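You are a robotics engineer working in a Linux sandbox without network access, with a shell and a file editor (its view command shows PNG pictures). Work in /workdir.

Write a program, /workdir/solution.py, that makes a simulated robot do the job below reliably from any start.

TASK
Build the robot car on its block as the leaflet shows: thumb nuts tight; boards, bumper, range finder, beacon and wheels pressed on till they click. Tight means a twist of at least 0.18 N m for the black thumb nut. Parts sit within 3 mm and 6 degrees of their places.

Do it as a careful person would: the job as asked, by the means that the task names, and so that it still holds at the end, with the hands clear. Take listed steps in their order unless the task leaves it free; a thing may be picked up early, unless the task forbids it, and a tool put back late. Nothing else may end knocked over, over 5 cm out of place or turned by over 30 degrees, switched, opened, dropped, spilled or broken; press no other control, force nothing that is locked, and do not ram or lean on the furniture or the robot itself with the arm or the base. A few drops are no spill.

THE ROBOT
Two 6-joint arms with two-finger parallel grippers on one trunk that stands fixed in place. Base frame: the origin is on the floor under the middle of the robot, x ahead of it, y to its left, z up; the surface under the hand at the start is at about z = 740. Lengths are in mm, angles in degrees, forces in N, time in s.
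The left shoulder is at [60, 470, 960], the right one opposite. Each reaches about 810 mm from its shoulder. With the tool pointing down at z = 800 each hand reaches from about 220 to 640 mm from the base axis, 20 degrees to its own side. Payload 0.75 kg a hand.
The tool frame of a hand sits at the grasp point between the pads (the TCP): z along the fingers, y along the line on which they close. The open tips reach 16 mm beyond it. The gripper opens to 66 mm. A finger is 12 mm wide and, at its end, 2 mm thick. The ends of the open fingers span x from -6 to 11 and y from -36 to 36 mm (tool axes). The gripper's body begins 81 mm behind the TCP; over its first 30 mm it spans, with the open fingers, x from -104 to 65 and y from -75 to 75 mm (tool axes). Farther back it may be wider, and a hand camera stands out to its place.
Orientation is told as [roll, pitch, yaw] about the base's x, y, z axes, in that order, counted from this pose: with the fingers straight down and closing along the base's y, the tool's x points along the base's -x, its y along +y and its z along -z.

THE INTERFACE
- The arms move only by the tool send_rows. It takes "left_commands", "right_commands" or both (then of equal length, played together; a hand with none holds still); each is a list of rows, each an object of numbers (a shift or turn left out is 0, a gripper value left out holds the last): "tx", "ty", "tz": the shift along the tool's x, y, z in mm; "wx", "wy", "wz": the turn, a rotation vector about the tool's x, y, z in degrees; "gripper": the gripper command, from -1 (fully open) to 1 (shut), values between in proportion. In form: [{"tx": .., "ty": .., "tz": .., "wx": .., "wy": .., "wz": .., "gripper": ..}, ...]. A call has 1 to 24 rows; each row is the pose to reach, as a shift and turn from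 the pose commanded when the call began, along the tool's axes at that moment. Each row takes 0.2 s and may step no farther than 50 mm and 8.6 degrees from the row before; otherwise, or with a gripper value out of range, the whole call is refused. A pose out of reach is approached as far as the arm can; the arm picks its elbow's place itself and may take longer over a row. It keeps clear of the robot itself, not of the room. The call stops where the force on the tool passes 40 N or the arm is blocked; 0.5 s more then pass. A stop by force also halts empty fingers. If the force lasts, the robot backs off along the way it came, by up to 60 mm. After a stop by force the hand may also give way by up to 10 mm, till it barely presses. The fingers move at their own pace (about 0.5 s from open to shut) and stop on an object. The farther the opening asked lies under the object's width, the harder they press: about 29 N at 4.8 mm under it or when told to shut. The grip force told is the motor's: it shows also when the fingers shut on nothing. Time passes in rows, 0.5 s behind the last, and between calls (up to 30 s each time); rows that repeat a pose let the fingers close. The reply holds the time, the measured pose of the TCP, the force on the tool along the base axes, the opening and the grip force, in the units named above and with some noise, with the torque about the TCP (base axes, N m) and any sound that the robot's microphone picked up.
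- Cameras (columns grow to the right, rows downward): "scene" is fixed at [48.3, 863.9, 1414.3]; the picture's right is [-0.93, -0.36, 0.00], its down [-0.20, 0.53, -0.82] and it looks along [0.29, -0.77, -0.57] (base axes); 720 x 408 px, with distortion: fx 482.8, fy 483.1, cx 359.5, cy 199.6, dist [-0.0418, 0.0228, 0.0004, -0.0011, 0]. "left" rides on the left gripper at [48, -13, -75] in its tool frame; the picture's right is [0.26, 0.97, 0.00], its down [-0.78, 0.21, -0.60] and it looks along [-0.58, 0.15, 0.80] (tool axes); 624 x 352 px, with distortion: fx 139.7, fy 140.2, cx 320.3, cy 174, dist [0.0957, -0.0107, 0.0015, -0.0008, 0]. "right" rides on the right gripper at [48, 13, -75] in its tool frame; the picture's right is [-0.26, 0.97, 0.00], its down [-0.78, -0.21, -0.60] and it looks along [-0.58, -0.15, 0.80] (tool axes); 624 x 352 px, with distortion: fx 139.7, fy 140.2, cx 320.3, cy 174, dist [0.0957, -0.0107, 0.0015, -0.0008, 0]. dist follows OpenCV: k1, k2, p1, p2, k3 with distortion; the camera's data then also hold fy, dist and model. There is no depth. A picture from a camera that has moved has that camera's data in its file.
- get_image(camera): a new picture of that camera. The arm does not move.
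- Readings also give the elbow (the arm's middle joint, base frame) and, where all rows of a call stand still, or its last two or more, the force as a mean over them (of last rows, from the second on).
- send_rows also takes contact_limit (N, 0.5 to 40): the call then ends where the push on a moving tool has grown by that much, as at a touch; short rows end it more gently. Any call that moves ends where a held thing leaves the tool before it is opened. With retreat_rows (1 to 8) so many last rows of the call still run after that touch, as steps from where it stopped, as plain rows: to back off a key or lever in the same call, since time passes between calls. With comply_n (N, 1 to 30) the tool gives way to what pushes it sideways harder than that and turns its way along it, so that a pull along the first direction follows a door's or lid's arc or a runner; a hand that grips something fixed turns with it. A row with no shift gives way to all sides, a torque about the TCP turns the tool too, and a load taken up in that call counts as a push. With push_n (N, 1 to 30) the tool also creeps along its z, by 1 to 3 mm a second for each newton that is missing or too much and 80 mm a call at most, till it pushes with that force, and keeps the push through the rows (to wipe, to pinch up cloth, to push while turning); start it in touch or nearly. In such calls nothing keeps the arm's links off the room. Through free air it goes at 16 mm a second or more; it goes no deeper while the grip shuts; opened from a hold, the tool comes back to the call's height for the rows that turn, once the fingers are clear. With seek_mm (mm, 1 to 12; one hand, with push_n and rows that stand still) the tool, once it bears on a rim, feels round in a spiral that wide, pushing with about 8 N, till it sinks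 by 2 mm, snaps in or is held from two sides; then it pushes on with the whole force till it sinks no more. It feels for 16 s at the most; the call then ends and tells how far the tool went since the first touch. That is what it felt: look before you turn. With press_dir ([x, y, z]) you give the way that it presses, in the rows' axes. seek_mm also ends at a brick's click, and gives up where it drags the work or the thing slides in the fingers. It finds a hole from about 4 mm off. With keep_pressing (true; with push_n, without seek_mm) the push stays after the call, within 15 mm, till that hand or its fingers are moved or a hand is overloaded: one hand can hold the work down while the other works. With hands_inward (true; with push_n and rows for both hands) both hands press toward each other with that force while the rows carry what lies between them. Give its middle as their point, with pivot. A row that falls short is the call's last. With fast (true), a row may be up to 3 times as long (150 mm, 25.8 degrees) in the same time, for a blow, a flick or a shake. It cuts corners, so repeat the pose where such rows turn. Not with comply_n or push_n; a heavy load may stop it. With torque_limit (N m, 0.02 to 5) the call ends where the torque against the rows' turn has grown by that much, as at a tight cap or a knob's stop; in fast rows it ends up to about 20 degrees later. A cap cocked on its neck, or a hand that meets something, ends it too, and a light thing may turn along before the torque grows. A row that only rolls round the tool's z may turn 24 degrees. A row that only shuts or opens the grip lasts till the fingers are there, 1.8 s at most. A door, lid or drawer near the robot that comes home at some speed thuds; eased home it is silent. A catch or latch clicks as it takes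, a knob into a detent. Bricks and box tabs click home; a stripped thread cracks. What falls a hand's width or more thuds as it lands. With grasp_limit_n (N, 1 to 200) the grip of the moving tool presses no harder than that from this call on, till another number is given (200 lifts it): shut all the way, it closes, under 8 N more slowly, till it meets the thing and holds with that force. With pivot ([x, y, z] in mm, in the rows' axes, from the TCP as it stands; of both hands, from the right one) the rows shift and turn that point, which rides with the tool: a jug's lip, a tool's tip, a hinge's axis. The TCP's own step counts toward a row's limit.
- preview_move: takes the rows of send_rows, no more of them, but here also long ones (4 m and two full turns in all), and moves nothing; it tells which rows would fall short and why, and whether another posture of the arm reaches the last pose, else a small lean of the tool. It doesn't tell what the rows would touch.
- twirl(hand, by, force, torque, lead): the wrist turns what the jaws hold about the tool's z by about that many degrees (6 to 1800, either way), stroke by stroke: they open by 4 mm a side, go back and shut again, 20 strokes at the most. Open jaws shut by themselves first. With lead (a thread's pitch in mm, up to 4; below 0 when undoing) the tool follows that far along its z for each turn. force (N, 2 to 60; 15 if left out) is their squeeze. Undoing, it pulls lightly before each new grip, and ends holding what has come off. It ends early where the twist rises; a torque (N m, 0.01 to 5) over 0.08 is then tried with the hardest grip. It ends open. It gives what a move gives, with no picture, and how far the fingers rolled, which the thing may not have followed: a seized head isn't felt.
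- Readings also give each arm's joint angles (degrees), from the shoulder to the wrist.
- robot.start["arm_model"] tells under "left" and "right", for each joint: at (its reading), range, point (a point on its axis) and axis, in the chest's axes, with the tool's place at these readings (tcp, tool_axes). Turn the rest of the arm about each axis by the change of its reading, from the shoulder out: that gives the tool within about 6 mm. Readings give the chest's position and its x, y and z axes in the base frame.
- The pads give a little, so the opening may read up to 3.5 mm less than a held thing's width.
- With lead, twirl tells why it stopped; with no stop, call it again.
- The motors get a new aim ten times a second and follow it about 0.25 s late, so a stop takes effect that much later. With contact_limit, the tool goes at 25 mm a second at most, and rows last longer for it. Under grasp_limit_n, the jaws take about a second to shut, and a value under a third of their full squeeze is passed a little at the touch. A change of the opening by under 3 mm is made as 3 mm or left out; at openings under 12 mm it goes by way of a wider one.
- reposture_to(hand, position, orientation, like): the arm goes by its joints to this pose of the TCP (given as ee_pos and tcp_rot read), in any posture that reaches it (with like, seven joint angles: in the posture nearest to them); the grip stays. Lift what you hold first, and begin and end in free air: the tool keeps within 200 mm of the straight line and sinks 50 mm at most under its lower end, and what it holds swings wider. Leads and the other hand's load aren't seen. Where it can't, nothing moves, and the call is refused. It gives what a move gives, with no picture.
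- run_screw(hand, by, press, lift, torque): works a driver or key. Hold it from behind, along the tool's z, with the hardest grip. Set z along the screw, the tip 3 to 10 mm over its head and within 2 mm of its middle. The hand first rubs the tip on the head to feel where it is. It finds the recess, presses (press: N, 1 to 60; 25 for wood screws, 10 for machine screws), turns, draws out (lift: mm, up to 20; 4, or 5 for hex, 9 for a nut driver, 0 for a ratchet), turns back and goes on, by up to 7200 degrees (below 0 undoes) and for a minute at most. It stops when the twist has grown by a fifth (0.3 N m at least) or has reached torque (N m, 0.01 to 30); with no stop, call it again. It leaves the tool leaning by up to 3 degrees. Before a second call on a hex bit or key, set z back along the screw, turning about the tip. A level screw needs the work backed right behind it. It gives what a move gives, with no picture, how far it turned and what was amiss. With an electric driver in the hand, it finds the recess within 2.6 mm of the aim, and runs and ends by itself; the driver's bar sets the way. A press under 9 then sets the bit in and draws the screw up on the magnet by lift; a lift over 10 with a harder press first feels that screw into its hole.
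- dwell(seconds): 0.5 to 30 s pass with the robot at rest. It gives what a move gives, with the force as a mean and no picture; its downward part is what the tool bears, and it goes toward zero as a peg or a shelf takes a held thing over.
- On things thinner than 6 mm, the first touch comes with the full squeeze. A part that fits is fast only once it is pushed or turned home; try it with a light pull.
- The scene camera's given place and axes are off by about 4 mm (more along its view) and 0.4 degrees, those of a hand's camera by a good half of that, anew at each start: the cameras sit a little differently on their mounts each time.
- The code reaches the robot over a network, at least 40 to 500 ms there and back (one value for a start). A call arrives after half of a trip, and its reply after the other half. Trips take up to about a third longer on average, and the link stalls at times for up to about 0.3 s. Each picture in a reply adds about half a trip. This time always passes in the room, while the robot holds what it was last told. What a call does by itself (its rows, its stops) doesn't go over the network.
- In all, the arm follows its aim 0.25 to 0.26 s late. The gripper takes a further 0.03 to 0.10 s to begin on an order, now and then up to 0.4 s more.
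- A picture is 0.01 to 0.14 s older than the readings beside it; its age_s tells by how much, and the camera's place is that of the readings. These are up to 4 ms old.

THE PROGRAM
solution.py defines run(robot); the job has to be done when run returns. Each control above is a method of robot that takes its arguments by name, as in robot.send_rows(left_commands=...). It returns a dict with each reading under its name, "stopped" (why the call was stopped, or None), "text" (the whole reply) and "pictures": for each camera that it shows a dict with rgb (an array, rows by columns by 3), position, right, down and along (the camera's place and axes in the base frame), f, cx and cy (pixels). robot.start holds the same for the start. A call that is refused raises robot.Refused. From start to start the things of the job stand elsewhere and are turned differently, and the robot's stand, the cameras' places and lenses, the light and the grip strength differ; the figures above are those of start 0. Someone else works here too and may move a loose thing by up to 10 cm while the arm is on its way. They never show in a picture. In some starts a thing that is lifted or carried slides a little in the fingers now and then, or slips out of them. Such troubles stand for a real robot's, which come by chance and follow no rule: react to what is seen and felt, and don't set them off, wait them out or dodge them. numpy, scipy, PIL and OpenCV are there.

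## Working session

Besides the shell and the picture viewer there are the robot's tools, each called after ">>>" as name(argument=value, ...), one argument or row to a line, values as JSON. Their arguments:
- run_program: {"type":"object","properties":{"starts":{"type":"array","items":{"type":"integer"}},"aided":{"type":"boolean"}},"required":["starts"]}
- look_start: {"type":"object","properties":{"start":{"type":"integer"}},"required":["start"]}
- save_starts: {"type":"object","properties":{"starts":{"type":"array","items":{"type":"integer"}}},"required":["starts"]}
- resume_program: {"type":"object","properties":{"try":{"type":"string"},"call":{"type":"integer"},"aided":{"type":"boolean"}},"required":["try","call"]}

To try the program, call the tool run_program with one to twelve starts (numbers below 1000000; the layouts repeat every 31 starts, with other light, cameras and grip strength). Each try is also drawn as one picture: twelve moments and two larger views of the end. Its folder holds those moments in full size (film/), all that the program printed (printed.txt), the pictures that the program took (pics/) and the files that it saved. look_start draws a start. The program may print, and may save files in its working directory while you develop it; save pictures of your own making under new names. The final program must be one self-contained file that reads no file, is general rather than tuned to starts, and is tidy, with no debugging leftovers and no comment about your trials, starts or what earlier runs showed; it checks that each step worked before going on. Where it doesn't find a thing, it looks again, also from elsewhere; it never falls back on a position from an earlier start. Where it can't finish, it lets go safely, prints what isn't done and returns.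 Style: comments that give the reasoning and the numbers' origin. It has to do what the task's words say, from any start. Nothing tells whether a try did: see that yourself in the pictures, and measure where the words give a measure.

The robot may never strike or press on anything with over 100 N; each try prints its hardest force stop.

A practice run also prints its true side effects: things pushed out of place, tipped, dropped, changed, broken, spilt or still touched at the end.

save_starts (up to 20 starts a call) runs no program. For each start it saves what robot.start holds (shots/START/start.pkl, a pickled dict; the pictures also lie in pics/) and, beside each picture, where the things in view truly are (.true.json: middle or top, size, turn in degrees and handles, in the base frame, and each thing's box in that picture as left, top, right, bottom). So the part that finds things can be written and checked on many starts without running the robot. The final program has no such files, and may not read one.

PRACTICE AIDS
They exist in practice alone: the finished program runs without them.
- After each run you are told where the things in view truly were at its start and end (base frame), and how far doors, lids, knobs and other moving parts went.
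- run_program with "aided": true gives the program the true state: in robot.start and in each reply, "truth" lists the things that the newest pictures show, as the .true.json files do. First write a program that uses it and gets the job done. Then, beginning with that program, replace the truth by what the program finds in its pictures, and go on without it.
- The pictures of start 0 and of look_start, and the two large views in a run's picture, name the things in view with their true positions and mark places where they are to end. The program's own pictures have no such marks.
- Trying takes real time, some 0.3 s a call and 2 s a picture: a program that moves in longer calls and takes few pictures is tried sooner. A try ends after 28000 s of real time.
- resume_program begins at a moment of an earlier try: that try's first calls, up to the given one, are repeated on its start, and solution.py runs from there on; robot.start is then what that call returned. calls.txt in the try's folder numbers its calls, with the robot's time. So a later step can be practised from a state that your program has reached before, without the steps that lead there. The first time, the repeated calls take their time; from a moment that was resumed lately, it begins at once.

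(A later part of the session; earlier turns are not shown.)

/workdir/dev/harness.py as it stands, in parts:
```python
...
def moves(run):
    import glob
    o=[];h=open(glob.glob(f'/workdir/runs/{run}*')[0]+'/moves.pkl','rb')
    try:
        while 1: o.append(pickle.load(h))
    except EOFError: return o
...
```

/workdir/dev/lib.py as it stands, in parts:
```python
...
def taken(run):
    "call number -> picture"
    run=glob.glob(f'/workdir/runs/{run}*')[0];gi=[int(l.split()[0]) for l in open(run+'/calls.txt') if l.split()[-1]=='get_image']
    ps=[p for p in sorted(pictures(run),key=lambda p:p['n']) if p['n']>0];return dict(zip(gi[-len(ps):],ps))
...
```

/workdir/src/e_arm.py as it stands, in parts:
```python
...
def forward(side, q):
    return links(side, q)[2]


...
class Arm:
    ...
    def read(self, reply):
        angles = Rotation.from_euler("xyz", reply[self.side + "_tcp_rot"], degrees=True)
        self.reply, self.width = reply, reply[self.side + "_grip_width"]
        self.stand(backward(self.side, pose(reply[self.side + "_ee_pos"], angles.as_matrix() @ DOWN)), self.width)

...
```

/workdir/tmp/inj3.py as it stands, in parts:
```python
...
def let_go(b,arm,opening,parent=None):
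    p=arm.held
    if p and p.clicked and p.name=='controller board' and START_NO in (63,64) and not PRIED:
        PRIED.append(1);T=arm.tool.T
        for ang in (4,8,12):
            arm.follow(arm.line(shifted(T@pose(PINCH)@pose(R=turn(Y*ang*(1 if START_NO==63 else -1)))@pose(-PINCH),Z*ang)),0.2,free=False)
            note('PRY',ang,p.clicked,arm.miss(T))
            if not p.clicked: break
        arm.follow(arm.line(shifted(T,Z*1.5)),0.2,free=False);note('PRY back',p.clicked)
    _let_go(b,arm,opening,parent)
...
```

```bash
cd /workdir && cat > dev/p.py <<'E'
"python dev/p.py RUN: pecks and presses of the click parts"
import glob,re,sys
for f in sorted(glob.glob(f'/workdir/runs/{sys.argv[1]}*/notes.txt')):
    o=[];on=False
    for l in open(f):
        if l.startswith('leg'):
            on='True' in l and any(k in l for k in('bumper','driver','controller','bread','beacon','finder','wheel'))
            if on: o.append('|'+l.split()[1][:5])
        elif on and l.startswith('peck'): o.append('%.0f'%float(l[l.rindex('[')+1:l.rindex(']')].split()[2]))
        elif on and l.startswith('press'): o.append('P'+l.split()[1]+'+'*(l.split()[2]=='1')+('' if ' None ' in l else '!'))
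        elif l.startswith(('TROUBLE','SLID','POP','PRY')) and on: o.append(l.split()[0][:4])
    print(f.split('/')[-2][9:],re.sub(r'(P\d+ )+(P\d+)',r'\2',' '.join(o)))
E
python dev/p.py 069; python dev/p.py 070; grep -h -E "PRY|POP" runs/070*/notes.txt; grep -c "heard.*pop" runs/070*/log.txt; grep -h "^press" runs/070_start6[345]/notes.txt | cut -c1-150 | head -60
```

```text
62 |bumpe 3 P21+ |drive TROU |drive 1 P13+ |contr TROU |contr 1 P9+ |bread 1 P9+ |beaco 2 P9+ |range 2 P13+ |left 6 5 P9+ |right 0 P9+
63 |bumpe 1 P17+ |drive SLID 5 5 P13+ |contr 1 P9+ |bread 2 P13+ |beaco 1 P9+ |range 5 3 P13+ |left 5 P13! TROU |left 1 P9+ |right 3 P9+
64 |bumpe 1 P17+ |drive 1 P13+ |contr 1 P9+ |bread 2 P9+ |beaco 2 P9+ |range 2 P17+ |left 6 P13! TROU |left 4 P9+ |right 6 P9+
65 |bumpe 4 4 P29! 2 P21+ |drive 1 P13+ |contr 2 P9+ |bread |bread 1 P9+ |beaco 2 P9+ |range 4 2 P13+ |left 6 P17! TROU |left 6 P9! TROU |left 7 6 5 P9+ |right 5 P9+!
66 |bumpe 1 P17+ |drive 1 P13+ |contr 1 P9+ |bread |bread 1 P13+ |beaco 2 P9+ |range 1 P13+ |left 1 P9+ |right 4 P9+
67 |bumpe 0 P17+ |drive 2 P13+ |contr 2 P17! 1 1 1 P17! 1 1 2 1 P21! 2 1 1 6 P21 TROU SLID |contr 5 14 8 5 P21 8 4 21 8 P21 SLID TROU |contr 0 P9+ |bread |bread 2 P9+ |beaco 4 P9+ |range 1 P13+ |left 6 4 P9+ |right 3 P9+
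48 |bumpe 4 2 P21+ |drive 4 P17+ |contr 1 P13+ |bread TROU |bread 1 P17+ |beaco 4 P13+ |range 2 P17+ |left SLID 4 0 1 5 1 4 6 1 5 2 5 1 1 5 5 5 P17+ |right TROU TROU |right 3 0 0 4 0 0 4 1 4 1 4 4 4 4 6 0 P13+
49 |bumpe 2 P21+ |drive 1 P13+ |contr 1 P13+ |bread 1 P17+ |beaco 5 2 P9+ |range 4 P17+ |left 6 5 5 6 7 5 6 1 5 5 1 5 1 7 1 1 P13+ |right 4 4 4 4 1 1 1 2 4 2 4 4 5 5 6 4 P17+
63 |bumpe 4 1 P21+ |drive 1 P17+ |contr 1 P13+ PRY PRY PRY PRY |bread 2 P13+ |beaco 2 P9+ |range 1 P17+ |left 6 4 P13+ |right 4 P17+
64 |bumpe 1 P21+ |drive 5 P25 SLID 1 P25 4 2 P25 2 4 2 6 P25 TROU |drive 1 P13+ |contr 1 P13+ PRY PRY PRY PRY |bread 2 P13+ |beaco 3 P13+ |range 1 P17+ |left 5 P13+ |right 0 P13+
65 |bumpe 1 P17+ |drive TROU |drive 4 P17+ |contr 8 1 P9+ |bread |bread 5 1 P13+ |beaco 2 P9+ |range 6 2 P13+ |left 1 P13+ |right 6 6 6 7 P17! 5 P17+
67 |bumpe 1 P25+ |drive SLID 6 2 P13+ |contr 1 P13+ |bread |bread 2 P13+ |beaco 4 P9+ |range 2 P21+ |left 6 P17 4 P9+ |right 3 P13+
PRY 4 True [ 0.06 -0.97 -0.79]
PRY 8 True [ 0.24 -2.44 -1.83]
PRY 12 True [ -0.65  -2.46 -20.62]
PRY back True
PRY 4 True [ 0.04 -2.76 -0.15]
PRY 8 True [-0.07 -5.21 -0.62]
PRY 12 True [-0.   -7.97 -1.02]
PRY back True
runs/070_start48/log.txt:0
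runs/070_start49/log.txt:0
runs/070_start63/log.txt:0
runs/070_start64/log.txt:0
runs/070_start65/log.txt:0
runs/070_start67/log.txt:0
press 9 0 None [-4.7, -4.0, 11.9] [0.53, -0.47, -0.13] [-0.  -0.   0.1 -0.1  0.2  0.1]
press 13 0 None [-2.6, -1.4, 17.2] [0.48, -0.35, -0.13] [-0.1 -0.1  0.3  0.2 -0.1 -0.4]
press 17 0 None [2.9, 2.3, 20.2] [0.44, -0.15, -0.03] [-0.1 -0.   0.2  0.1  0.1 -0.3]
press 21 1 None [6.1, 4.5, 25.2] [0.25, -0.02, 0.06] [-0.1  0.1  0.1  0.1  0.2 -0.3]
press 9 0 None [-5.1, -5.5, 13.6] [0.3, -0.25, 0.08] [-0.  -0.1  0.2  0.  -0.2  0.3]
press 13 0 None [3.2, 3.4, 17.5] [0.08, -0.01, -0.02] [-0.  -0.1  0.2 -0.  -0.1  0.3]
press 17 1 None [0.9, 2.2, 19.0] [0.13, -0.24, 0.04] [-0.1 -0.   0.2  0.  -0.3  0.3]
press 9 0 None [1.9, 1.5, 13.3] [0.29, -0.03, -0.06] [-0.   0.1 -0.1  0.   0.3 -0. ]
press 13 1 None [15.7, 9.3, 18.1] [-0.18, 0.4, 0.15] [-0.   0.   0.1 -0.   0.  -0.1]
press 9 0 None [2.6, 1.5, 13.2] [0.28, 0.0, -0.09] [-0.   0.   0.1  0.  -0.1 -0.1]
press 13 1 None [1.6, 1.6, 14.6] [0.11, -0.29, -0.17] [-0.   0.1 -0.  -0.   0.1 -0.1]
press 9 1 None [-1.1, -1.3, 13.4] [-0.13, -0.43, -0.03] [-0.1  0.1  0.2 -0.2 -0.1  0.1]
press 9 0 None [-1.1, -2.4, 12.8] [0.26, -0.38, 0.11] [ 0.  -0.1  0.2 -0.  -0.1  0. ]
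press 13 0 None [3.4, 4.9, 19.3] [0.14, -0.29, 0.05] [ 0.  -0.   0.1 -0.1  0.   0.2]
press 17 1 None [-0.3, -1.0, 19.8] [0.15, -0.26, 0.0] [-0.  -0.1  0.4 -0.  -0.3  0. ]
press 9 0 None [-3.5, 12.7, -4.6] [0.43, 0.0, 0.04] [ 0.1  0.1 -0.6 -0.6 -0.   1.2]
press 13 1 None [-9.9, 22.9, -2.8] [0.47, 0.0, 0.05] [-0.4  0.  -1.2 -0.8 -0.2  1. ]
press 9 0 None [6.4, -3.0, -6.2] [-0.45, 0.34, -0.04] [ 0.2  0.  -0.1  0.2 -0.5 -0.1]
press 13 0 None [1.5, -9.8, -5.7] [-0.82, 0.33, -0.06] [ 0.2 -0.1 -0.1  0.3 -0.6 -0.3]
press 17 1 None [-0.2, -16.2, -2.9] [-0.98, 0.46, -0.15] [ 0.3 -0.2 -0.3  0.4 -0.7 -0.2]
press 9 0 None [0.3, -1.9, 12.8] [-0.2, -0.21, 0.01] [ 0.1  0.1  0.  -0.2  0.1  0.5]
press 13 0 None [-2.4, 1.8, 14.0] [-0.64, -0.34, 0.17] [ 0.1  0.   0.  -0.1  0.2  0.1]
press 17 0 None [1.7, -0.8, 18.7] [-0.62, -0.15, 0.14] [ 0.   0.   0.1  0.1  0.1 -0.2]
press 21 1 None [0.4, 0.0, 21.4] [-0.32, -0.4, 0.11] [ 0.   0.   0.3  0.  -0.   0.1]
press 9 0 None [-4.8, 5.9, 10.7] [-0.53, -0.21, -0.06] [ 0.1 -0.1  0.3 -0.2 -0.4  0. ]
press 13 0 None [-3.2, 5.0, 13.0] [-0.67, -0.13, 0.01] [ 0.   0.1  0.3 -0.1 -0.2 -0.5]
press 17 0 None [-5.5, 5.8, 16.9] [-0.71, -0.27, -0.01] [ 0.   0.3  0.1 -0.1 -0.1 -0.5]
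press 21 0 None [12.4, -13.8, 20.0] [0.32, 0.51, 0.22] [ 0.1  0.4  0.7 -0.1 -0.5 -0.3]
press 25 0 None [9.1, -10.6, 25.1] [0.36, 0.47, 0.23] [ 0.1  0.3  0.8 -0.1 -0.5 -0.3]
press 9 0 None [5.9, -7.9, 13.3] [0.03, 0.29, -0.04] [-0.  -0.1  0.2  0.1 -0.2 -0.3]
press 13 0 None [8.4, -9.5, 16.5] [-0.17, 0.41, 0.04] [-0.  -0.1  0.2  0.1 -0.2 -0.3]
press 17 0 None [3.2, -3.6, 20.8] [-0.19, 0.23, -0.04] [ 0.  -0.1  0.2 -0.1 -0.2 -0.2]
press 21 0 None [0.7, 0.5, 24.1] [-0.58, 0.14, -0.07] [ 0.  -0.   0.1 -0.  -0.1 -0.3]
press 25 0 None [13.5, -14.6, 30.4] [-0.42, 0.43, -0.01] [ 0.1 -0.1  0.2 -0.1 -0.2 -0.2]
press 9 0 None [7.9, -9.5, 14.1] [-0.01, 0.25, 0.01] [ 0.  -0.1  0.2 -0.1 -0.2  0.1]
press 13 0 None [2.5, -1.7, 15.7] [-0.48, 0.16, -0.1] [ 0.1 -0.1  0.3 -0.1 -0.3 -0.1]
press 17 0 None [0.1, 1.7, 20.0] [-0.42, 0.0, -0.11] [ 0.1 -0.1  0.3 -0.1 -0.3 -0.2]
press 21 0 None [-8.7, 11.4, 24.9] [-0.79, -0.19, -0.19] [ 0.   0.1 -0.2 -0.1  0.2 -0.2]
press 25 0 None [6.9, -6.4, 30.1] [-0.55, 0.28, -0.09] [ 0.1  0.1 -0.1 -0.1  0.  -0.2]
press 9 0 None [10.9, -11.8, 13.6] [0.26, 0.27, 0.13] [-0.  -0.2  0.4 -0.  -0.7 -0.2]
press 13 0 None [-3.7, 5.8, 15.3] [-0.35, -0.21, -0.08] [-0.  -0.   0.   0.  -0.3 -0.1]
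press 17 0 None [6.6, -8.0, 23.3] [0.25, 0.3, 0.12] [-0.  -0.   0.   0.  -0.3 -0.2]
press 21 0 None [-7.9, 10.9, 22.2] [-0.66, -0.23, -0.08] [-0.  -0.   0.1  0.  -0.3 -0.2]
press 25 0 None [3.2, -2.6, 28.7] [-0.39, -0.11, -0.08] [-0.  -0.   0.1  0.  -0.3 -0.2]
press 9 0 None [2.8, -2.9, 14.0] [0.04, 0.21, 0.0] [-0.   0.1 -0.2  0.1  0.1  0.1]
press 13 1 None [9.7, -10.5, 17.6] [0.47, 0.43, -0.02] [-0.  -0.1  0.4 -0.1 -0.4 -0. ]
press 9 0 None [-1.2, 1.4, 14.0] [-0.12, -0.05, 0.04] [ 0.   0.2 -0.4 -0.1  0.3  0.4]
press 13 1 None [0.5, -0.3, 15.7] [-0.32, 0.08, -0.07] [ 0.   0.1  0.  -0.  -0.2  0.5]
press 9 0 None [0.1, 0.2, 13.2] [0.18, -0.09, -0.09] [-0.1  0.   0.1  0.4  0.  -0.3]
press 13 1 None [6.3, 5.9, 17.8] [0.02, -0.07, -0.03] [-0.1 -0.   0.3  0.2 -0.1 -0.2]
press 9 0 None [5.9, 3.4, 14.2] [0.04, -0.1, 0.13] [ 0.  -0.   0.3  0.8 -0.1 -1.5]
press 13 1 None [1.0, 2.7, 15.8] [0.28, -0.1, -0.1] [-0.   0.   0.2  0.3 -0.  -0.6]
press 9 0 None [-2.8, 4.0, 12.7] [-0.33, -0.17, -0.02] [-0.   0.1 -0.1 -0.   0.2  0. ]
press 13 0 None [2.7, -3.6, 19.2] [0.17, 0.31, 0.02] [-0.   0.1 -0.1 -0.   0.1  0. ]
press 17 1 None [-5.8, 8.8, 20.4] [-0.16, -0.31, -0.02] [-0.   0.1  0.1 -0.  -0.  -0. ]
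press 9 0 None [1.2, 7.1, -5.3] [0.43, 0.13, 0.11] [-0.  -0.  -0.  -0.  -0.4 -0.4]
press 13 1 None [11.1, 1.5, -3.1] [0.68, 0.09, 0.14] [-0.4 -0.3 -0.1 -0.1 -1.4  0.5]
press 9 0 None [2.5, -5.8, -7.3] [-0.51, 0.2, -0.22] [-0.1  0.1 -0.5  0.6 -0.  -0.6]
press 13 1 None [16.6, 7.4, -6.7] [-0.83, 0.27, -0.38] [-0.2 -0.2  0.2  0.3 -1.1 -0.5]
press 9 0 None [5.9, -6.1, 13.8] [0.26, 0.16, -0.14] [-0.   0.   0.1 -0.1 -0.2  0.2]
```

```bash
cd /workdir; awk '/checkpoint.*controller/{f=1} f' runs/070_start48/notes.txt | grep -v -E "^(examine|press|peck|car|gripping|placed|lowered)" | cut -c1-130 | head -100; awk '/checkpoint.*bumper/{f=1} /checkpoint.*driver/{f=0} f' runs/070_start64/notes.txt | grep -v -E "^(examine|press)" | cut -c1-130 | head -44
```

```text
== checkpoint 714 controller board
leg breadboard right 9.12 True lean [42, 42] [  0. -12.   7.] slant 0 
there? breadboard 0.71 else 0.70 0.02 0.01
  #717 see 0.71/261 block 0.31 tool [-0.2 0.0 0.1 -0.0 -0.0 -0.0] part [0.1 -0.2 0.1 0.0 0.0 0.0]
votes 14.72
  #719 see 0.67/325 block 0.33 tool [-0.1 0.0 0.0 -0.0 0.0 -0.0] part [-0.0 0.1 0.0 -0.0 -0.0 -0.1]
width 42.80 44.00
short by [ 2.01 -0.35  3.11]
  #723 see 0.67/358 block 0.37 tool [-0.0 0.0 0.0 -0.0 -0.0 0.0] part [-0.1 0.8 0.1 -0.3 0.1 -0.1]
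TROUBLE the breadboard fell out of the jaws
chassis? [0.45 0.46 0.46] [ 0.07  1.07 -0.96 -0.06  0.1   0.01] 
votes 339.94
lies breadboard True 1.47 [ 619. -225.  745.] [ 0.  0. -1.] -0.18
leg breadboard right 41.31 False lean [18, 18] [ 0. 30.  4.] slant 0 ROUGH
there? breadboard 0.65 else 0.63 0.02 0.01
  #746 see 0.64/100 block 0.00 tool [0.0 0.0 0.0 0.0 0.0 -0.0] part [0.0 -0.0 -0.0 -0.0 0.0 0.0]
votes 384.35
  #748 see 0.67/103 block 0.00 tool [0.0 -0.0 0.1 -0.0 0.0 -0.0] part [0.1 0.1 -0.0 -0.0 -0.0 0.1]
width 51.00 56.58
chassis? [0.61 0.61 0.61] [ 0.2   0.2  -0.12  0.27 -0.03  0.05] 
votes 405.30
lies breadboard True 1.64 [287.  50. 745.] [ 0.  0. -1.] -0.22
leg breadboard left 18.40 False lean [36, 54] [ 0. 30.  4.] slant 0 
there? breadboard 0.55 else 0.11 0.82 13.58
  #786 see 0.56/118 bumpe 0.53 tool [0.4 -0.1 0.8 0.0 -0.1 -0.0] part [0.1 0.7 0.0 0.0 0.0 -0.0]
votes 507.96
  #788 see 0.51/143 bumpe 0.48 tool [-0.1 0.1 0.1 0.0 0.0 0.1] part [-0.2 0.0 0.1 0.0 0.0 -0.0]
width 42.80 44.00
short by [ 0.12 -0.64  3.7 ]
  #795 see 0.31/145 bumpe 0.53 tool [0.1 -0.1 0.3 -0.0 -0.0 -0.0] part [0.1 0.3 -0.2 0.2 0.1 0.2]
  #798 see 0.37/108 block 0.44 tool [0.8 0.1 0.6 0.1 -0.0 -0.1] part [0.0 0.4 -0.1 -0.1 -0.0 -0.0]
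  #803 see 0.07/54 block 0.41 tool [-0.0 -0.4 0.4 -0.1 -0.1 -0.0] part [-2.4 0.0 3.7 -0.0 2.1 -0.0]
leg breadboard right 7.66 True lean [42, 48] [  0. -12.   7.] slant 0 
there? breadboard 0.66 else 0.32 0.35 2.20
  #807 see 0.63/153 deck 0.49 tool [0.0 0.4 0.2 -0.1 -0.1 -0.0] part [-0.4 0.0 -0.0 -0.0 0.0 -0.0]
votes 507.61
  #809 see 0.56/180 block 0.30 tool [0.2 0.1 0.3 -0.0 -0.1 0.0] part [0.0 0.0 -0.0 -0.0 0.2 -0.0]
width 42.80 44.00
  #815 see 0.54/200 deck 0.48 tool [0.2 -0.2 0.1 -0.0 -0.0 -0.0] part [0.4 -0.8 -0.9 0.2 0.0 -0.1]
  #818 see 0.40/202 deck 0.46 tool [-0.8 -0.1 0.0 0.1 0.0 0.0] part [0.0 -0.2 -0.1 -0.0 -0.0 0.0]
  #820 see 0.38/205 deck 0.45 tool [-0.0 0.0 0.2 0.0 -0.0 -0.0] part [-0.0 -0.1 -0.1 -0.1 0.0 -0.0]
  #828 see 0.52/167 deck 0.54 tool [0.2 0.4 0.2 0.0 -0.0 0.0] part [0.1 -0.6 -0.1 0.1 -0.0 0.0]
== checkpoint 828 breadboard
leg battery left 8.54 True lean [42, 42] [ 0.  0. 32.] slant 0 
there? battery 0.50 else 0.51 0.02 0.61
  #832 see 0.51/99 contr 0.35 tool [0.6 0.2 0.2 0.0 0.1 -0.1] part [0.8 -0.5 -0.0 -0.0 0.0 0.7]
  #834 see 0.62/138 block 0.54 tool [0.0 -0.3 -0.1 0.0 -0.0 0.0] part [0.0 0.1 -0.1 -0.0 0.0 0.8]
width 0.00 26.00
TROUBLE the jaws didn't get the battery
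chassis? [0.48 0.48 0.48] [-0.08 -0.15 -0.27  0.13  0.3  -0.07] 
votes 1520.32
lies battery True 0.89 [452. 218. 764.] [-0. -0.  1.] -0.19
leg battery left 10.60 True lean [48, 48] [ 0.  0. 32.] slant 0 
there? battery 0.67 else 0.67 0.01 0.39
  #864 see 0.56/107 block 0.48 tool [0.2 0.1 -0.1 -0.0 0.1 -0.0] part [-0.2 0.1 0.0 -0.0 -0.0 0.3]
votes 1780.68
  #866 see 0.48/138 block 0.51 tool [0.1 -0.0 -0.0 0.0 0.0 -0.0] part [0.2 0.1 0.0 -0.0 -0.0 -0.2]
width 24.90 26.00
  #874 see 0.38/152 block 0.50 tool [-0.2 0.0 0.3 -0.0 0.0 -0.0] part [0.1 0.2 -0.2 -0.0 -0.2 0.0]
  #877 see 0.38/144 contr 0.37 tool [-0.7 -0.3 -1.2 0.0 -0.1 0.0] part [-0.1 0.0 0.0 -0.0 0.1 -0.0]
  #879 see 0.39/149 contr 0.33 tool [-0.2 -0.0 -0.2 -0.0 0.0 0.0] part [0.0 0.0 -0.1 -0.0 0.0 -0.0]
  #885 see 0.57/96 bread 0.42 tool [0.3 0.3 0.0 -0.1 0.1 0.1] part [0.2 -0.5 -0.1 0.0 -0.0 0.1]
== checkpoint 885 battery
leg beacon right 6.80 True lean [30, 60] [ 0.  0. 20.] slant 0 
there? beacon 0.60 else 0.63 0.55 1.59
  #890 see 0.50/67 block 0.44 tool [0.4 0.3 -0.1 0.0 0.1 0.0] part [0.0 -0.3 0.5 0.0 -0.0 -0.0]
  #892 see 0.56/82 block 0.43 tool [-0.0 0.1 0.1 -0.0 -0.0 0.0] part [0.0 -0.1 -0.1 0.6 -0.0 0.0]
width 16.00 16.20
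  #899 see 0.29/97 block 0.41 tool [0.1 0.3 -0.0 0.0 -0.0 0.0] part [-0.3 0.2 -0.1 -0.0 0.5 -0.0]
  #901 see 0.45/81 contr 0.57 tool [-0.7 -1.0 -0.8 0.1 0.1 -0.0] part [0.1 -0.0 0.1 0.0 0.1 0.0]
  #903 see 0.45/86 contr 0.58 tool [-0.0 -0.2 -0.1 -0.0 0.0 0.0] part [0.0 -0.0 0.1 0.0 0.1 -0.0]
  #910 see 0.47/50 contr 0.59 tool [-0.7 0.0 -0.5 -0.0 0.0 -0.0] part [0.5 -0.4 0.1 0.0 0.0 0.2]
== checkpoint 910 beacon
leg range finder right 9.56 False lean [42, 48] [ 2.   0.  18.2] slant 0 
there? range finder 0.41 else 0.41 0.04 0.01
  #913 see 0.42/113 block 0.00 tool [0.0 0.0 -0.0 0.0 0.0 0.0] part [-0.0 0.0 -0.0 0.1 0.0 0.0]
  #915 see 0.43/137 block 0.00 tool [0.0 -0.0 0.0 0.0 0.0 0.0] part [-0.0 -0.2 0.3 0.3 0.0 0.0]
width 43.70 44.80
  #921 see 0.62/135 block 0.00 tool [0.0 0.0 0.0 0.0 0.0 0.0] part [0.8 0.2 -0.4 0.1 -1.1 0.0]
  #924 see 0.55/103 block 0.69 tool [1.0 0.0 0.4 -0.0 -0.0 0.1] part [0.1 -0.0 0.1 -0.1 -0.9 -0.0]
  #929 see 0.75/87 block 0.51 tool [0.5 0.3 -0.1 0.0 0.0 0.0] part [-0.9 0.4 0.0 0.0 -0.0 -0.2]
leg range finder left 3.66 True lean [6, 6] [ 2.   0.  18.2] slant 0 
there? range finder 0.62 else 0.61 0.25 0.12
  #933 see 0.61/146 block 0.59 tool [-0.2 0.1 0.4 0.0 -0.0 0.0] part [0.1 0.0 0.0 0.0 -0.0 -0.3]
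  #935 see 0.59/184 block 0.59 tool [0.1 -0.1 0.3 0.0 -0.0 -0.0] part [0.1 0.1 0.1 -0.0 0.0 0.3]
width 43.70 44.80
  #939 see 0.54/208 block 0.58 tool [-0.1 -0.3 -0.3 -0.1 -0.0 -0.0] part [0.7 0.0 0.4 -0.1 -0.0 0.0]
  #941 see 0.50/224 contr 0.60 tool [1.0 0.5 -0.0 -0.0 0.0 0.1] part [-0.1 0.0 -0.0 -0.0 -0.1 0.0]
  #943 see 0.51/223 contr 0.63 tool [0.1 -0.2 -0.1 0.0 -0.0 0.0] part [0.0 0.0 0.0 -0.0 -0.2 0.0]
  #951 see 0.55/140 deck 0.72 tool [0.1 -0.2 0.0 0.0 -0.0 0.0] part [0.2 -0.0 0.1 0.0 0.0 0.4]
== checkpoint 951 range finder
spokes [0.35 0.46]
leg left wheel left 4.19 True lean [6, 30] [ 0.  0. 27.] slant 0 
there? left wheel 0.89 else 0.88 0.03 0.01
  #959 see 0.72/94 chass 0.18 tool [0.1 0.1 -0.2 0.0 -0.0 0.0] part [-0.0 0.1 0.0 0.0 0.0 -0.0]
  #961 see 0.76/111 chass 0.19 tool [-0.0 0.2 0.0 -0.0 0.0 -0.0] part [-0.1 0.1 0.0 -0.0 -0.0 0.3]
width 25.50 25.40
  #968 see 0.70/111 chass 0.22 tool [0.0 0.1 -0.5 0.1 -0.1 0.0] part [-0.3 0.3 -0.1 0.2 0.5 -0.1]
SLID left wheel 0.35 [0.8 0.4] [ 2.81 -0.04  6.16 -0.06  0.65 -0.12] 25.50
  #970 see 0.79/111 contr 0.29 tool [-0.3 -0.8 0.4 0.1 -0.1 -0.1] part [-0.0 0.0 0.0 0.0 0.1 0.0]
== checkpoint 152 bumper
leg driver board left 4.98 True lean [12, 12] [0.  0.  5.5] slant 0 
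there? driver board 0.40 else 0.43 0.04 0.08
  #154 see 0.43/276 block 0.00 tool [-0.0 0.0 -0.1 -0.0 -0.0 0.0] part [0.1 0.0 -0.1 -0.0 0.0 -0.0]
  #156 see 0.40/324 block 0.00 tool [0.0 -0.0 -0.0 -0.0 -0.0 0.0] part [0.1 0.2 -0.0 -0.0 0.0 0.2]
gripping driver board [-0.94  0.1  -1.08]
width 42.00 43.00
  #164 see 0.38/369 block 0.00 tool [0.0 0.0 0.0 0.0 0.0 0.0] part [-1.0 0.5 0.1 -0.1 -0.1 0.1]
travel left 0.00 20.00 -0.70 [535. 494. 784.] [472.  54. 824.]
  #166 see 0.44/336 chass 0.42 tool [-0.1 -0.6 -0.1 -0.0 -0.0 -0.1] part [-0.1 0.0 0.1 0.0 -0.1 0.0]
  #168 see 0.41/326 cell  0.49 tool [0.1 0.1 0.0 -0.0 0.0 -0.0] part [-0.1 0.0 0.1 0.0 -0.4 0.0]
peck [0 0 0] [ 1.97 -2.59  4.85]
SLID driver board 0.18 [0.29 0.32] [-0.64  0.07 -1.85  3.78  2.12  0.02] 42.00
  #176 see 0.35/291 cell  0.41 tool [0.0 0.7 -0.1 0.0 0.0 0.0] part [-0.2 0.0 0.4 0.0 -0.5 0.1]
peck [0 0 0] [ 0.77 -0.42  1.25]
  #186 see 0.35/309 cell  0.38 tool [0.3 0.3 -0.2 0.0 0.0 0.0] part [-0.2 -0.1 0.7 0.1 -1.2 -0.1]
peck [1.02 0.59 0.  ] [ 1.96 -0.94  4.1 ]
  #192 see 0.36/316 cell  0.46 tool [0.5 0.0 -0.1 -0.0 0.0 0.0] part [-0.1 -0.0 0.1 -0.0 -0.1 0.1]
peck [-1.02 -0.59  0.  ] [-0.23 -0.06  2.23]
  #200 see 0.37/302 cell  0.41 tool [-0.2 0.1 0.0 0.0 -0.0 0.0] part [-0.2 -0.0 0.5 0.1 -0.4 0.0]
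peck [0.   1.18 0.  ] [-0.    0.94  2.5 ]
peck [-0.   -1.18  0.  ] [ 1.41 -1.06  4.44]
  #209 see 0.41/325 cell  0.50 tool [0.5 0.2 -0.1 -0.0 0.0 0.0] part [-0.1 -0.0 0.1 -0.0 -0.2 0.0]
peck [-1.02  0.59  0.  ] [0.45 0.17 2.47]
peck [ 1.02 -0.59  0.  ] [ 4.52 -2.88  5.51]
TROUBLE the driver board doesn't click
  #222 see 0.35/374 block 0.00 tool [0.0 0.0 0.0 0.0 0.0 0.0] part [0.2 -0.1 0.0 0.2 0.0 -0.1]
  #227 see 0.40/271 block 0.00 tool [0.0 0.0 -0.1 -0.0 -0.0 0.0] part [4.7 -0.8 -0.1 0.0 0.0 0.2]
chassis? [0.43 0.43 0.43] [-0.01 -1.37 -0.29  0.19 -0.13 -0.56] OUT
lies driver board True 1.01 [534. 497. 755.] [-0. -0.  1.] 0.69
leading 4.80 [0.03 5.11 0.  ] [ 0.28  3.57 -0.  ]
leading 4.80 [0.03 5.11 0.  ] [ 0.37  3.12 -0.63]
leading 4.80 [0.03 5.11 0.  ] [ 0.77  2.25 -1.48]
chassis? [0.48 0.48 0.48] [-0.19 -1.2   0.07 -0.21 -0.57  0.03] 
leg driver board left 5.51 True lean [0, 0] [0.  0.  5.5] slant 0 
there? driver board 0.44 else 0.11 4.48 14.54
  #260 see 0.44/252 block 0.44 tool [0.1 0.2 -0.1 0.0 -0.0 -0.0] part [0.0 -0.1 -0.0 -0.0 -0.0 0.1]
  #262 see 0.39/305 block 0.41 tool [0.1 0.0 -0.0 0.0 0.0 -0.0] part [-0.3 0.1 -0.0 0.0 -0.0 -0.3]
gripping driver board [ 0.85  0.5  -0.24]
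width 42.00 43.00
  #269 see 0.38/362 block 0.43 tool [0.1 0.0 -0.0 0.0 -0.0 -0.0] part [0.3 -0.6 0.1 0.2 0.1 -0.1]
  #271 see 0.17/356 cell  0.29 tool [0.9 0.3 0.3 0.1 -0.1 0.1] part [0.0 -0.0 0.0 0.0 0.0 -0.0]
  #273 see 0.15/359 cell  0.30 tool [-0.1 0.2 -0.2 0.1 -0.0 0.0] part [0.0 -0.0 0.0 0.0 0.1 0.0]
peck [0 0 0] [ 0.55 -1.23  0.93]
```

```bash
cd /workdir && python - <<'E'
import re
for s in (48,49):
    L=open(f'runs/070_start{s}/notes.txt').read().split('== checkpoint')
    for blk in L[-3:-1]:
        P=[[float(x) for x in re.findall(r'-?[\d.]+',l)] for l in blk.split('\n') if l.startswith('peck')][:15]
        print(s,[l for l in blk.split('\n') if l.startswith('leg')][-1][:30])
        for y in (0.8,0,-0.8): print('   ',y,'  '.join(f'{p[0]:+.1f}:({p[3]:4.1f},{p[4]:4.1f}) {p[5]:3.1f}' for p in sorted(P) if p[1]==y))
E
```

```text
48 leg left wheel left 4.19 True 
    0.8 -1.6:( 0.8, 0.2) 1.6  -0.8:( 0.7, 0.5) 0.8  +0.0:( 2.5, 0.8) 4.5  +0.8:( 3.9, 2.8) 6.3  +1.6:( 4.1, 0.9) 5.0
    0 -1.6:( 0.9,-0.5) 1.3  -0.8:( 0.7,-0.0) 1.1  +0.0:( 2.0, 0.0) 4.0  +0.8:( 1.8, 0.1) 0.1  +1.6:( 4.2, 0.3) 5.5
    -0.8 -1.6:( 1.3,-0.2) 4.9  -0.8:( 0.2,-0.1) 0.7  +0.0:( 2.6, 0.1) 4.7  +0.8:( 1.4,-0.2) 0.6  +1.6:( 3.9, 0.3) 4.6
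48 leg right wheel right 8.67 Tru
    0.8 -1.6:( 0.6, 0.6) 0.9  -0.8:( 1.2, 0.6) 0.7  +0.0:( 1.1, 0.2) 0.0  +0.8:( 2.4, 0.1) 4.0  +1.6:( 2.5, 0.2) 3.8
    0 -1.6:( 1.0,-0.2) 0.3  -0.8:( 0.8,-0.1) 0.2  +0.0:( 1.1,-0.1) 3.4  +0.8:( 1.4, 0.3) 0.4  +1.6:( 2.1,-0.3) 4.4
    -0.8 -1.6:( 2.1,-3.2) 5.6  -0.8:( 1.6,-0.9) 4.3  +0.0:( 2.9,-0.7) 4.0  +0.8:( 2.8,-0.3) 3.5  +1.6:( 3.9,-0.5) 4.3
49 leg left wheel left 4.92 True 
    0.8 -1.6:( 1.4, 0.1) 4.8  -0.8:( 1.4,-0.0) 1.4  +0.0:( 2.9, 0.3) 4.9  +0.8:( 2.4, 1.0) 5.7  +1.6:( 3.2, 0.9) 5.4
    0 -1.6:( 1.9, 2.0) 6.6  -0.8:( 2.6, 0.4) 5.0  +0.0:( 2.1, 0.5) 6.4  +0.8:( 3.0, 0.3) 5.3  +1.6:( 3.9, 0.7) 6.4
    -0.8 -1.6:( 0.8,-0.0) 1.1  -0.8:( 0.9,-0.2) 1.3  +0.0:( 0.9, 0.1) 1.1  +0.8:( 2.5, 0.1) 4.7  +1.6:( 6.0,-0.3) 6.5
49 leg right wheel right 5.03 Tru
    0.8 -1.6:( 0.7, 1.2) 1.9  -0.8:( 1.1, 1.3) 1.7  +0.0:( 1.7, 1.2) 0.6  +0.8:( 1.5, 0.8) 0.9  +1.6:( 3.0, 1.0) 4.5
    0 -1.6:( 1.2, 0.9) 0.8  -0.8:( 1.6, 0.2) 3.8  +0.0:( 1.5, 0.1) 3.8  +0.8:( 2.0, 0.2) 4.0  +1.6:( 2.3, 0.2) 4.1
    -0.8 -1.6:( 1.6,-2.1) 5.7  -0.8:( 2.4,-0.5) 4.8  +0.0:( 2.0,-0.2) 4.1  +0.8:( 2.5,-0.6) 4.4  +1.6:( 3.7,-0.6) 5.1
```

```bash
cd /workdir && awk '/checkpoint.*breadboard/{f=1} /TROUBLE/{if(f) exit} f' runs/070_start48/notes.txt | cut -c1-130; awk '/checkpoint.*left wheel/{f=1} f' runs/070_start48/notes.txt | grep -v -E "^(press|peck|car|placed|lowered)" | cut -c1-130 | head -70; cat > tmp/q1.py <<'E'
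exec(open('/workdir/dev/lib.py').read())
T=taken('070_start48')
for m in moves('070_start48'):
    if 830<m['n']<846:
        a=m['side'];print(m['n'],a,forward(a,m['q0'])[:3,3].round(),forward(a,m['q'])[:3,3].round(),m['F'],m['stopped'])
print([n for n in T if 828<n<870])
E
python tmp/q1.py; awk '/^####/{n=$2} /^heard|left the tool/{print n, $0}' runs/070_start48/log.txt | cut -c1-120 | tail -12
```

```text
== checkpoint 828 breadboard
leg battery left 8.54 True lean [42, 42] [ 0.  0. 32.] slant 0 
there? battery 0.50 else 0.51 0.02 0.61
  #832 see 0.51/99 contr 0.35 tool [0.6 0.2 0.2 0.0 0.1 -0.1] part [0.8 -0.5 -0.0 -0.0 0.0 0.7]
  #834 see 0.62/138 block 0.54 tool [0.0 -0.3 -0.1 0.0 -0.0 0.0] part [0.0 0.1 -0.1 -0.0 0.0 0.8]
gripping battery [ 9.66 16.16 -4.63]
width 0.00 26.00
== checkpoint 1032 left wheel
spokes [-0.32  0.34]
leg right wheel right 8.95 True lean [25, 36] [ 0.  0. 27.] slant 6 
there? right wheel 0.03 else 0.43 59.12 24.45
TROUBLE the right wheel isn't where it was
chassis? [0.42 0.42 0.42] [-0.2   1.44 -0.74  0.55  0.24  0.11] 
examine right wheel 0.29 0.17 -0.26 [ 549. -207.  757.] [-1.  -0.2 -0.2]
examine right wheel 0.33 0.12 -0.26 [ 556. -207.  758.] [ 0.7  0.5 -0.5]
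examine right wheel 0.26 0.06 -0.25 [ 559. -213.  749.] [-0.5  0.9 -0. ]
examine right wheel 0.26 0.04 -0.27 [ 561. -210.  748.] [ 0.1  0.7 -0.7]
examine right wheel 0.33 0.18 -0.19 [ 549. -207.  757.] [ 0.  -0.2  1. ]
examine right wheel 0.33 0.05 -0.25 [ 559. -214.  753.] [-0.6  0.8 -0.1]
examine right wheel 0.16 0.05 0.03 [ 552. -209.  773.] [-1.  -0.  -0.3]
examine right wheel 0.22 0.18 0.03 [ 560. -207.  772.] [ 0.9  0.  -0.5]
examine right wheel 0.20 0.05 0.05 [ 558. -207.  753.] [ 0. -1. -0.]
examine right wheel 0.10 0.06 0.10 [ 558. -213.  773.] [ 0.4 -0.   0.9]
examine right wheel 0.13 0.04 0.10 [ 551. -208.  772.] [-0.  0.  1.]
examine right wheel 0.23 0.05 0.05 [ 558. -208.  753.] [ 0. -1.  0.]
examine right wheel 0.11 0.07 -0.19 [762. -98. 768.] [ 0.4 -0.1 -0.9]
examine right wheel 0.09 0.06 -0.15 [766. -94. 769.] [-0.5 -0.1 -0.9]
examine right wheel 0.07 0.04 -0.03 [768. -92. 772.] [-0.5  0.6 -0.6]
examine right wheel 0.07 0.05 -0.15 [764. -85. 770.] [-0.2 -0.9  0.4]
examine right wheel 0.12 0.05 0.01 [762. -97. 770.] [0.3 0.  0.9]
examine right wheel 0.09 0.04 -0.18 [763. -94. 767.] [-0.8  0.6 -0.3]
examine right wheel 0.07 0.06 0.01 [758. -98. 773.] [ 0.4 -0.  -0.9]
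examine right wheel 0.06 0.05 0.01 [761. -98. 773.] [-0.6  0.  -0.8]
examine right wheel 0.03 0.05 0.05 [762. -84. 753.] [-0. -1.  0.]
examine right wheel 0.02 0.06 0.08 [759. -92. 772.] [0.9 0.  0.5]
examine right wheel 0.05 0.06 0.05 [759. -89. 773.] [-1.   0.   0.1]
examine right wheel 0.10 0.04 0.10 [759. -99. 773.] [0.4 0.  0.9]
examine right wheel 0.05 0.18 -0.27 [536.  28. 760.] [-0.9 -0.2 -0.4]
examine right wheel 0.03 0.21 -0.20 [534.  26. 763.] [ 0.4 -0.4  0.8]
examine right wheel 0.04 0.14 -0.20 [533.  25. 762.] [0.3 0.6 0.7]
examine right wheel 0.06 0.14 -0.19 [532.  19. 763.] [ 0.4 -0.2  0.9]
examine right wheel 0.03 0.10 -0.22 [536.  27. 758.] [ 0.4  0.9 -0. ]
examine right wheel 0.04 0.12 0.01 [539.  30. 753.] [ 0.  1. -0.]
examine right wheel -0.04 0.15 -0.05 [534.  27. 772.] [-0.9 -0.  -0.5]
examine right wheel 0.02 0.16 0.02 [530.  29. 773.] [ 0.4 -0.   0.9]
examine right wheel -0.05 0.13 -0.03 [541.  24. 773.] [ 1.   0.  -0.1]
examine right wheel 0.03 0.10 -0.06 [536.  26. 765.] [ 0. -1.  0.]
examine right wheel 0.01 0.12 -0.03 [532.  18. 773.] [ 0.4 -0.   0.9]
examine right wheel 0.03 0.12 0.00 [533.  27. 753.] [0. 1. 0.]
examine right wheel 0.05 0.11 -0.02 [542.  30. 753.] [ 0. -1. -0.]
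chassis? [0.42 0.42 0.42] [-0.15 -0.09 -0.17  0.02  0.29 -0.01] 
examine right wheel 0.32 0.02 -0.28 [183. 531. 800.] [ 0.   0.4 -0.9]
examine right wheel 0.30 0.04 -0.28 [183. 534. 803.] [-0.3 -0.4 -0.8]
examine right wheel 0.26 0.03 -0.24 [182. 540. 803.] [-0.6  0.8  0. ]
examine right wheel 0.27 0.04 -0.27 [187. 533. 807.] [-0.2  0.8 -0.6]
examine right wheel 0.32 0.02 -0.19 [183. 532. 800.] [ 0.2 -0.4  0.9]
examine right wheel 0.31 0.02 -0.26 [183. 533. 797.] [-0.6  0.7 -0.3]
examine right wheel 0.26 0.06 -0.27 [179. 532. 804.] [ 0. -0. -1.]
examine right wheel 0.27 0.07 -0.27 [179. 534. 804.] [-0.4  0.  -0.9]
examine right wheel 0.23 0.03 -0.22 [184. 543. 799.] [-0.  1.  0.]
examine right wheel 0.23 0.02 -0.22 [185. 530. 803.] [0. 1. 0.]
examine right wheel 0.24 0.04 -0.22 [182. 528. 809.] [ 0. -1. -0.]
examine right wheel 0.25 0.04 -0.22 [180. 535. 807.] [ 0. -1. -0.]
examine right wheel 0.23 0.00 -0.17 [189. 532. 797.] [ 0.2 -0.   1. ]
examine right wheel 0.04 0.14 -0.27 [570.  29. 737.] [-0.1 -0.8 -0.6]
examine right wheel 0.04 0.13 -0.27 [568.  31. 739.] [-0.1  0.9 -0.5]
examine right wheel 0.02 0.17 -0.19 [574.  30. 750.] [-0.   0.3  1. ]
examine right wheel 0.03 0.13 -0.23 [571.  30. 749.] [0.1 1.  0.1]
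examine right wheel 0.05 0.11 -0.19 [569.  29. 753.] [0. 1. 0.]
examine right wheel 0.01 0.11 -0.19 [573.  29. 753.] [-0.  1. -0.]
examine right wheel 0.05 0.11 -0.19 [569.  29. 753.] [0. 1. 0.]
examine right wheel 0.03 0.11 -0.19 [569.  29. 753.] [ 0. -1.  0.]
TROUBLE the right wheel can't be found
chassis? [0.43 0.43 0.43] [-0.16  1.28 -0.68  0.43  0.19  0.07] 
examine right wheel 0.11 0.05 -0.20 [ 592. -217.  742.] [ 0.2 -0.5  0.9]
examine right wheel 0.09 0.07 -0.22 [ 591. -220.  752.] [-0.4  0.7  0.5]
examine right wheel 0.05 0.08 -0.22 [ 584. -219.  746.] [-0.1 -0.8  0.5]
831 left [ 289.  468. 1000.] [435. 186. 818.] [-6.3, 8.2, 3.4] None
833 left [435. 186. 818.] [450. 189. 796.] [-12.5, 12.2, 5.9] None
835 left [449. 189. 796.] [449. 188. 796.] [-12.6, 11.4, 5.0] None
836 left [449. 188. 796.] [449. 188. 796.] [-5.6, 2.6, -6.4] None
837 left [449. 188. 796.] [449. 188. 796.] [-1.0, -4.0, -5.7] None
838 left [449. 188. 796.] [451. 187. 789.] [-6.3, -3.5, 11.8] None
839 left [451. 187. 789.] [450. 188. 789.] [-9.2, 0.9, 10.9] None
840 left [450. 188. 789.] [450. 188. 789.] [-6.5, -0.3, 8.8] None
841 left [450. 188. 789.] [450. 188. 788.] [-8.8, 1.1, 9.9] None
842 left [450. 188. 788.] [450. 188. 788.] [-8.1, 1.6, 9.8] None
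843 left [450. 188. 788.] [450. 188. 789.] [3.0, -3.7, -3.3] None
844 left [450. 188. 789.] [450. 188. 789.] [1.9, -2.3, -2.7] None
845 left [450. 188. 789.] [433. 162. 822.] [1.3, -1.9, -8.4] None
[832, 834, 848, 850, 852, 855, 857, 859, 861, 864, 866]
239 heard: snap
264 heard: snap
710 heard: snap
724 stopped in row 6 (right hand): the held thing left the tool; the commanded pose is now the measured one
824 heard: snap
906 heard: snap
947 heard: snap
1028 heard: snap
1327 heard: snap
```

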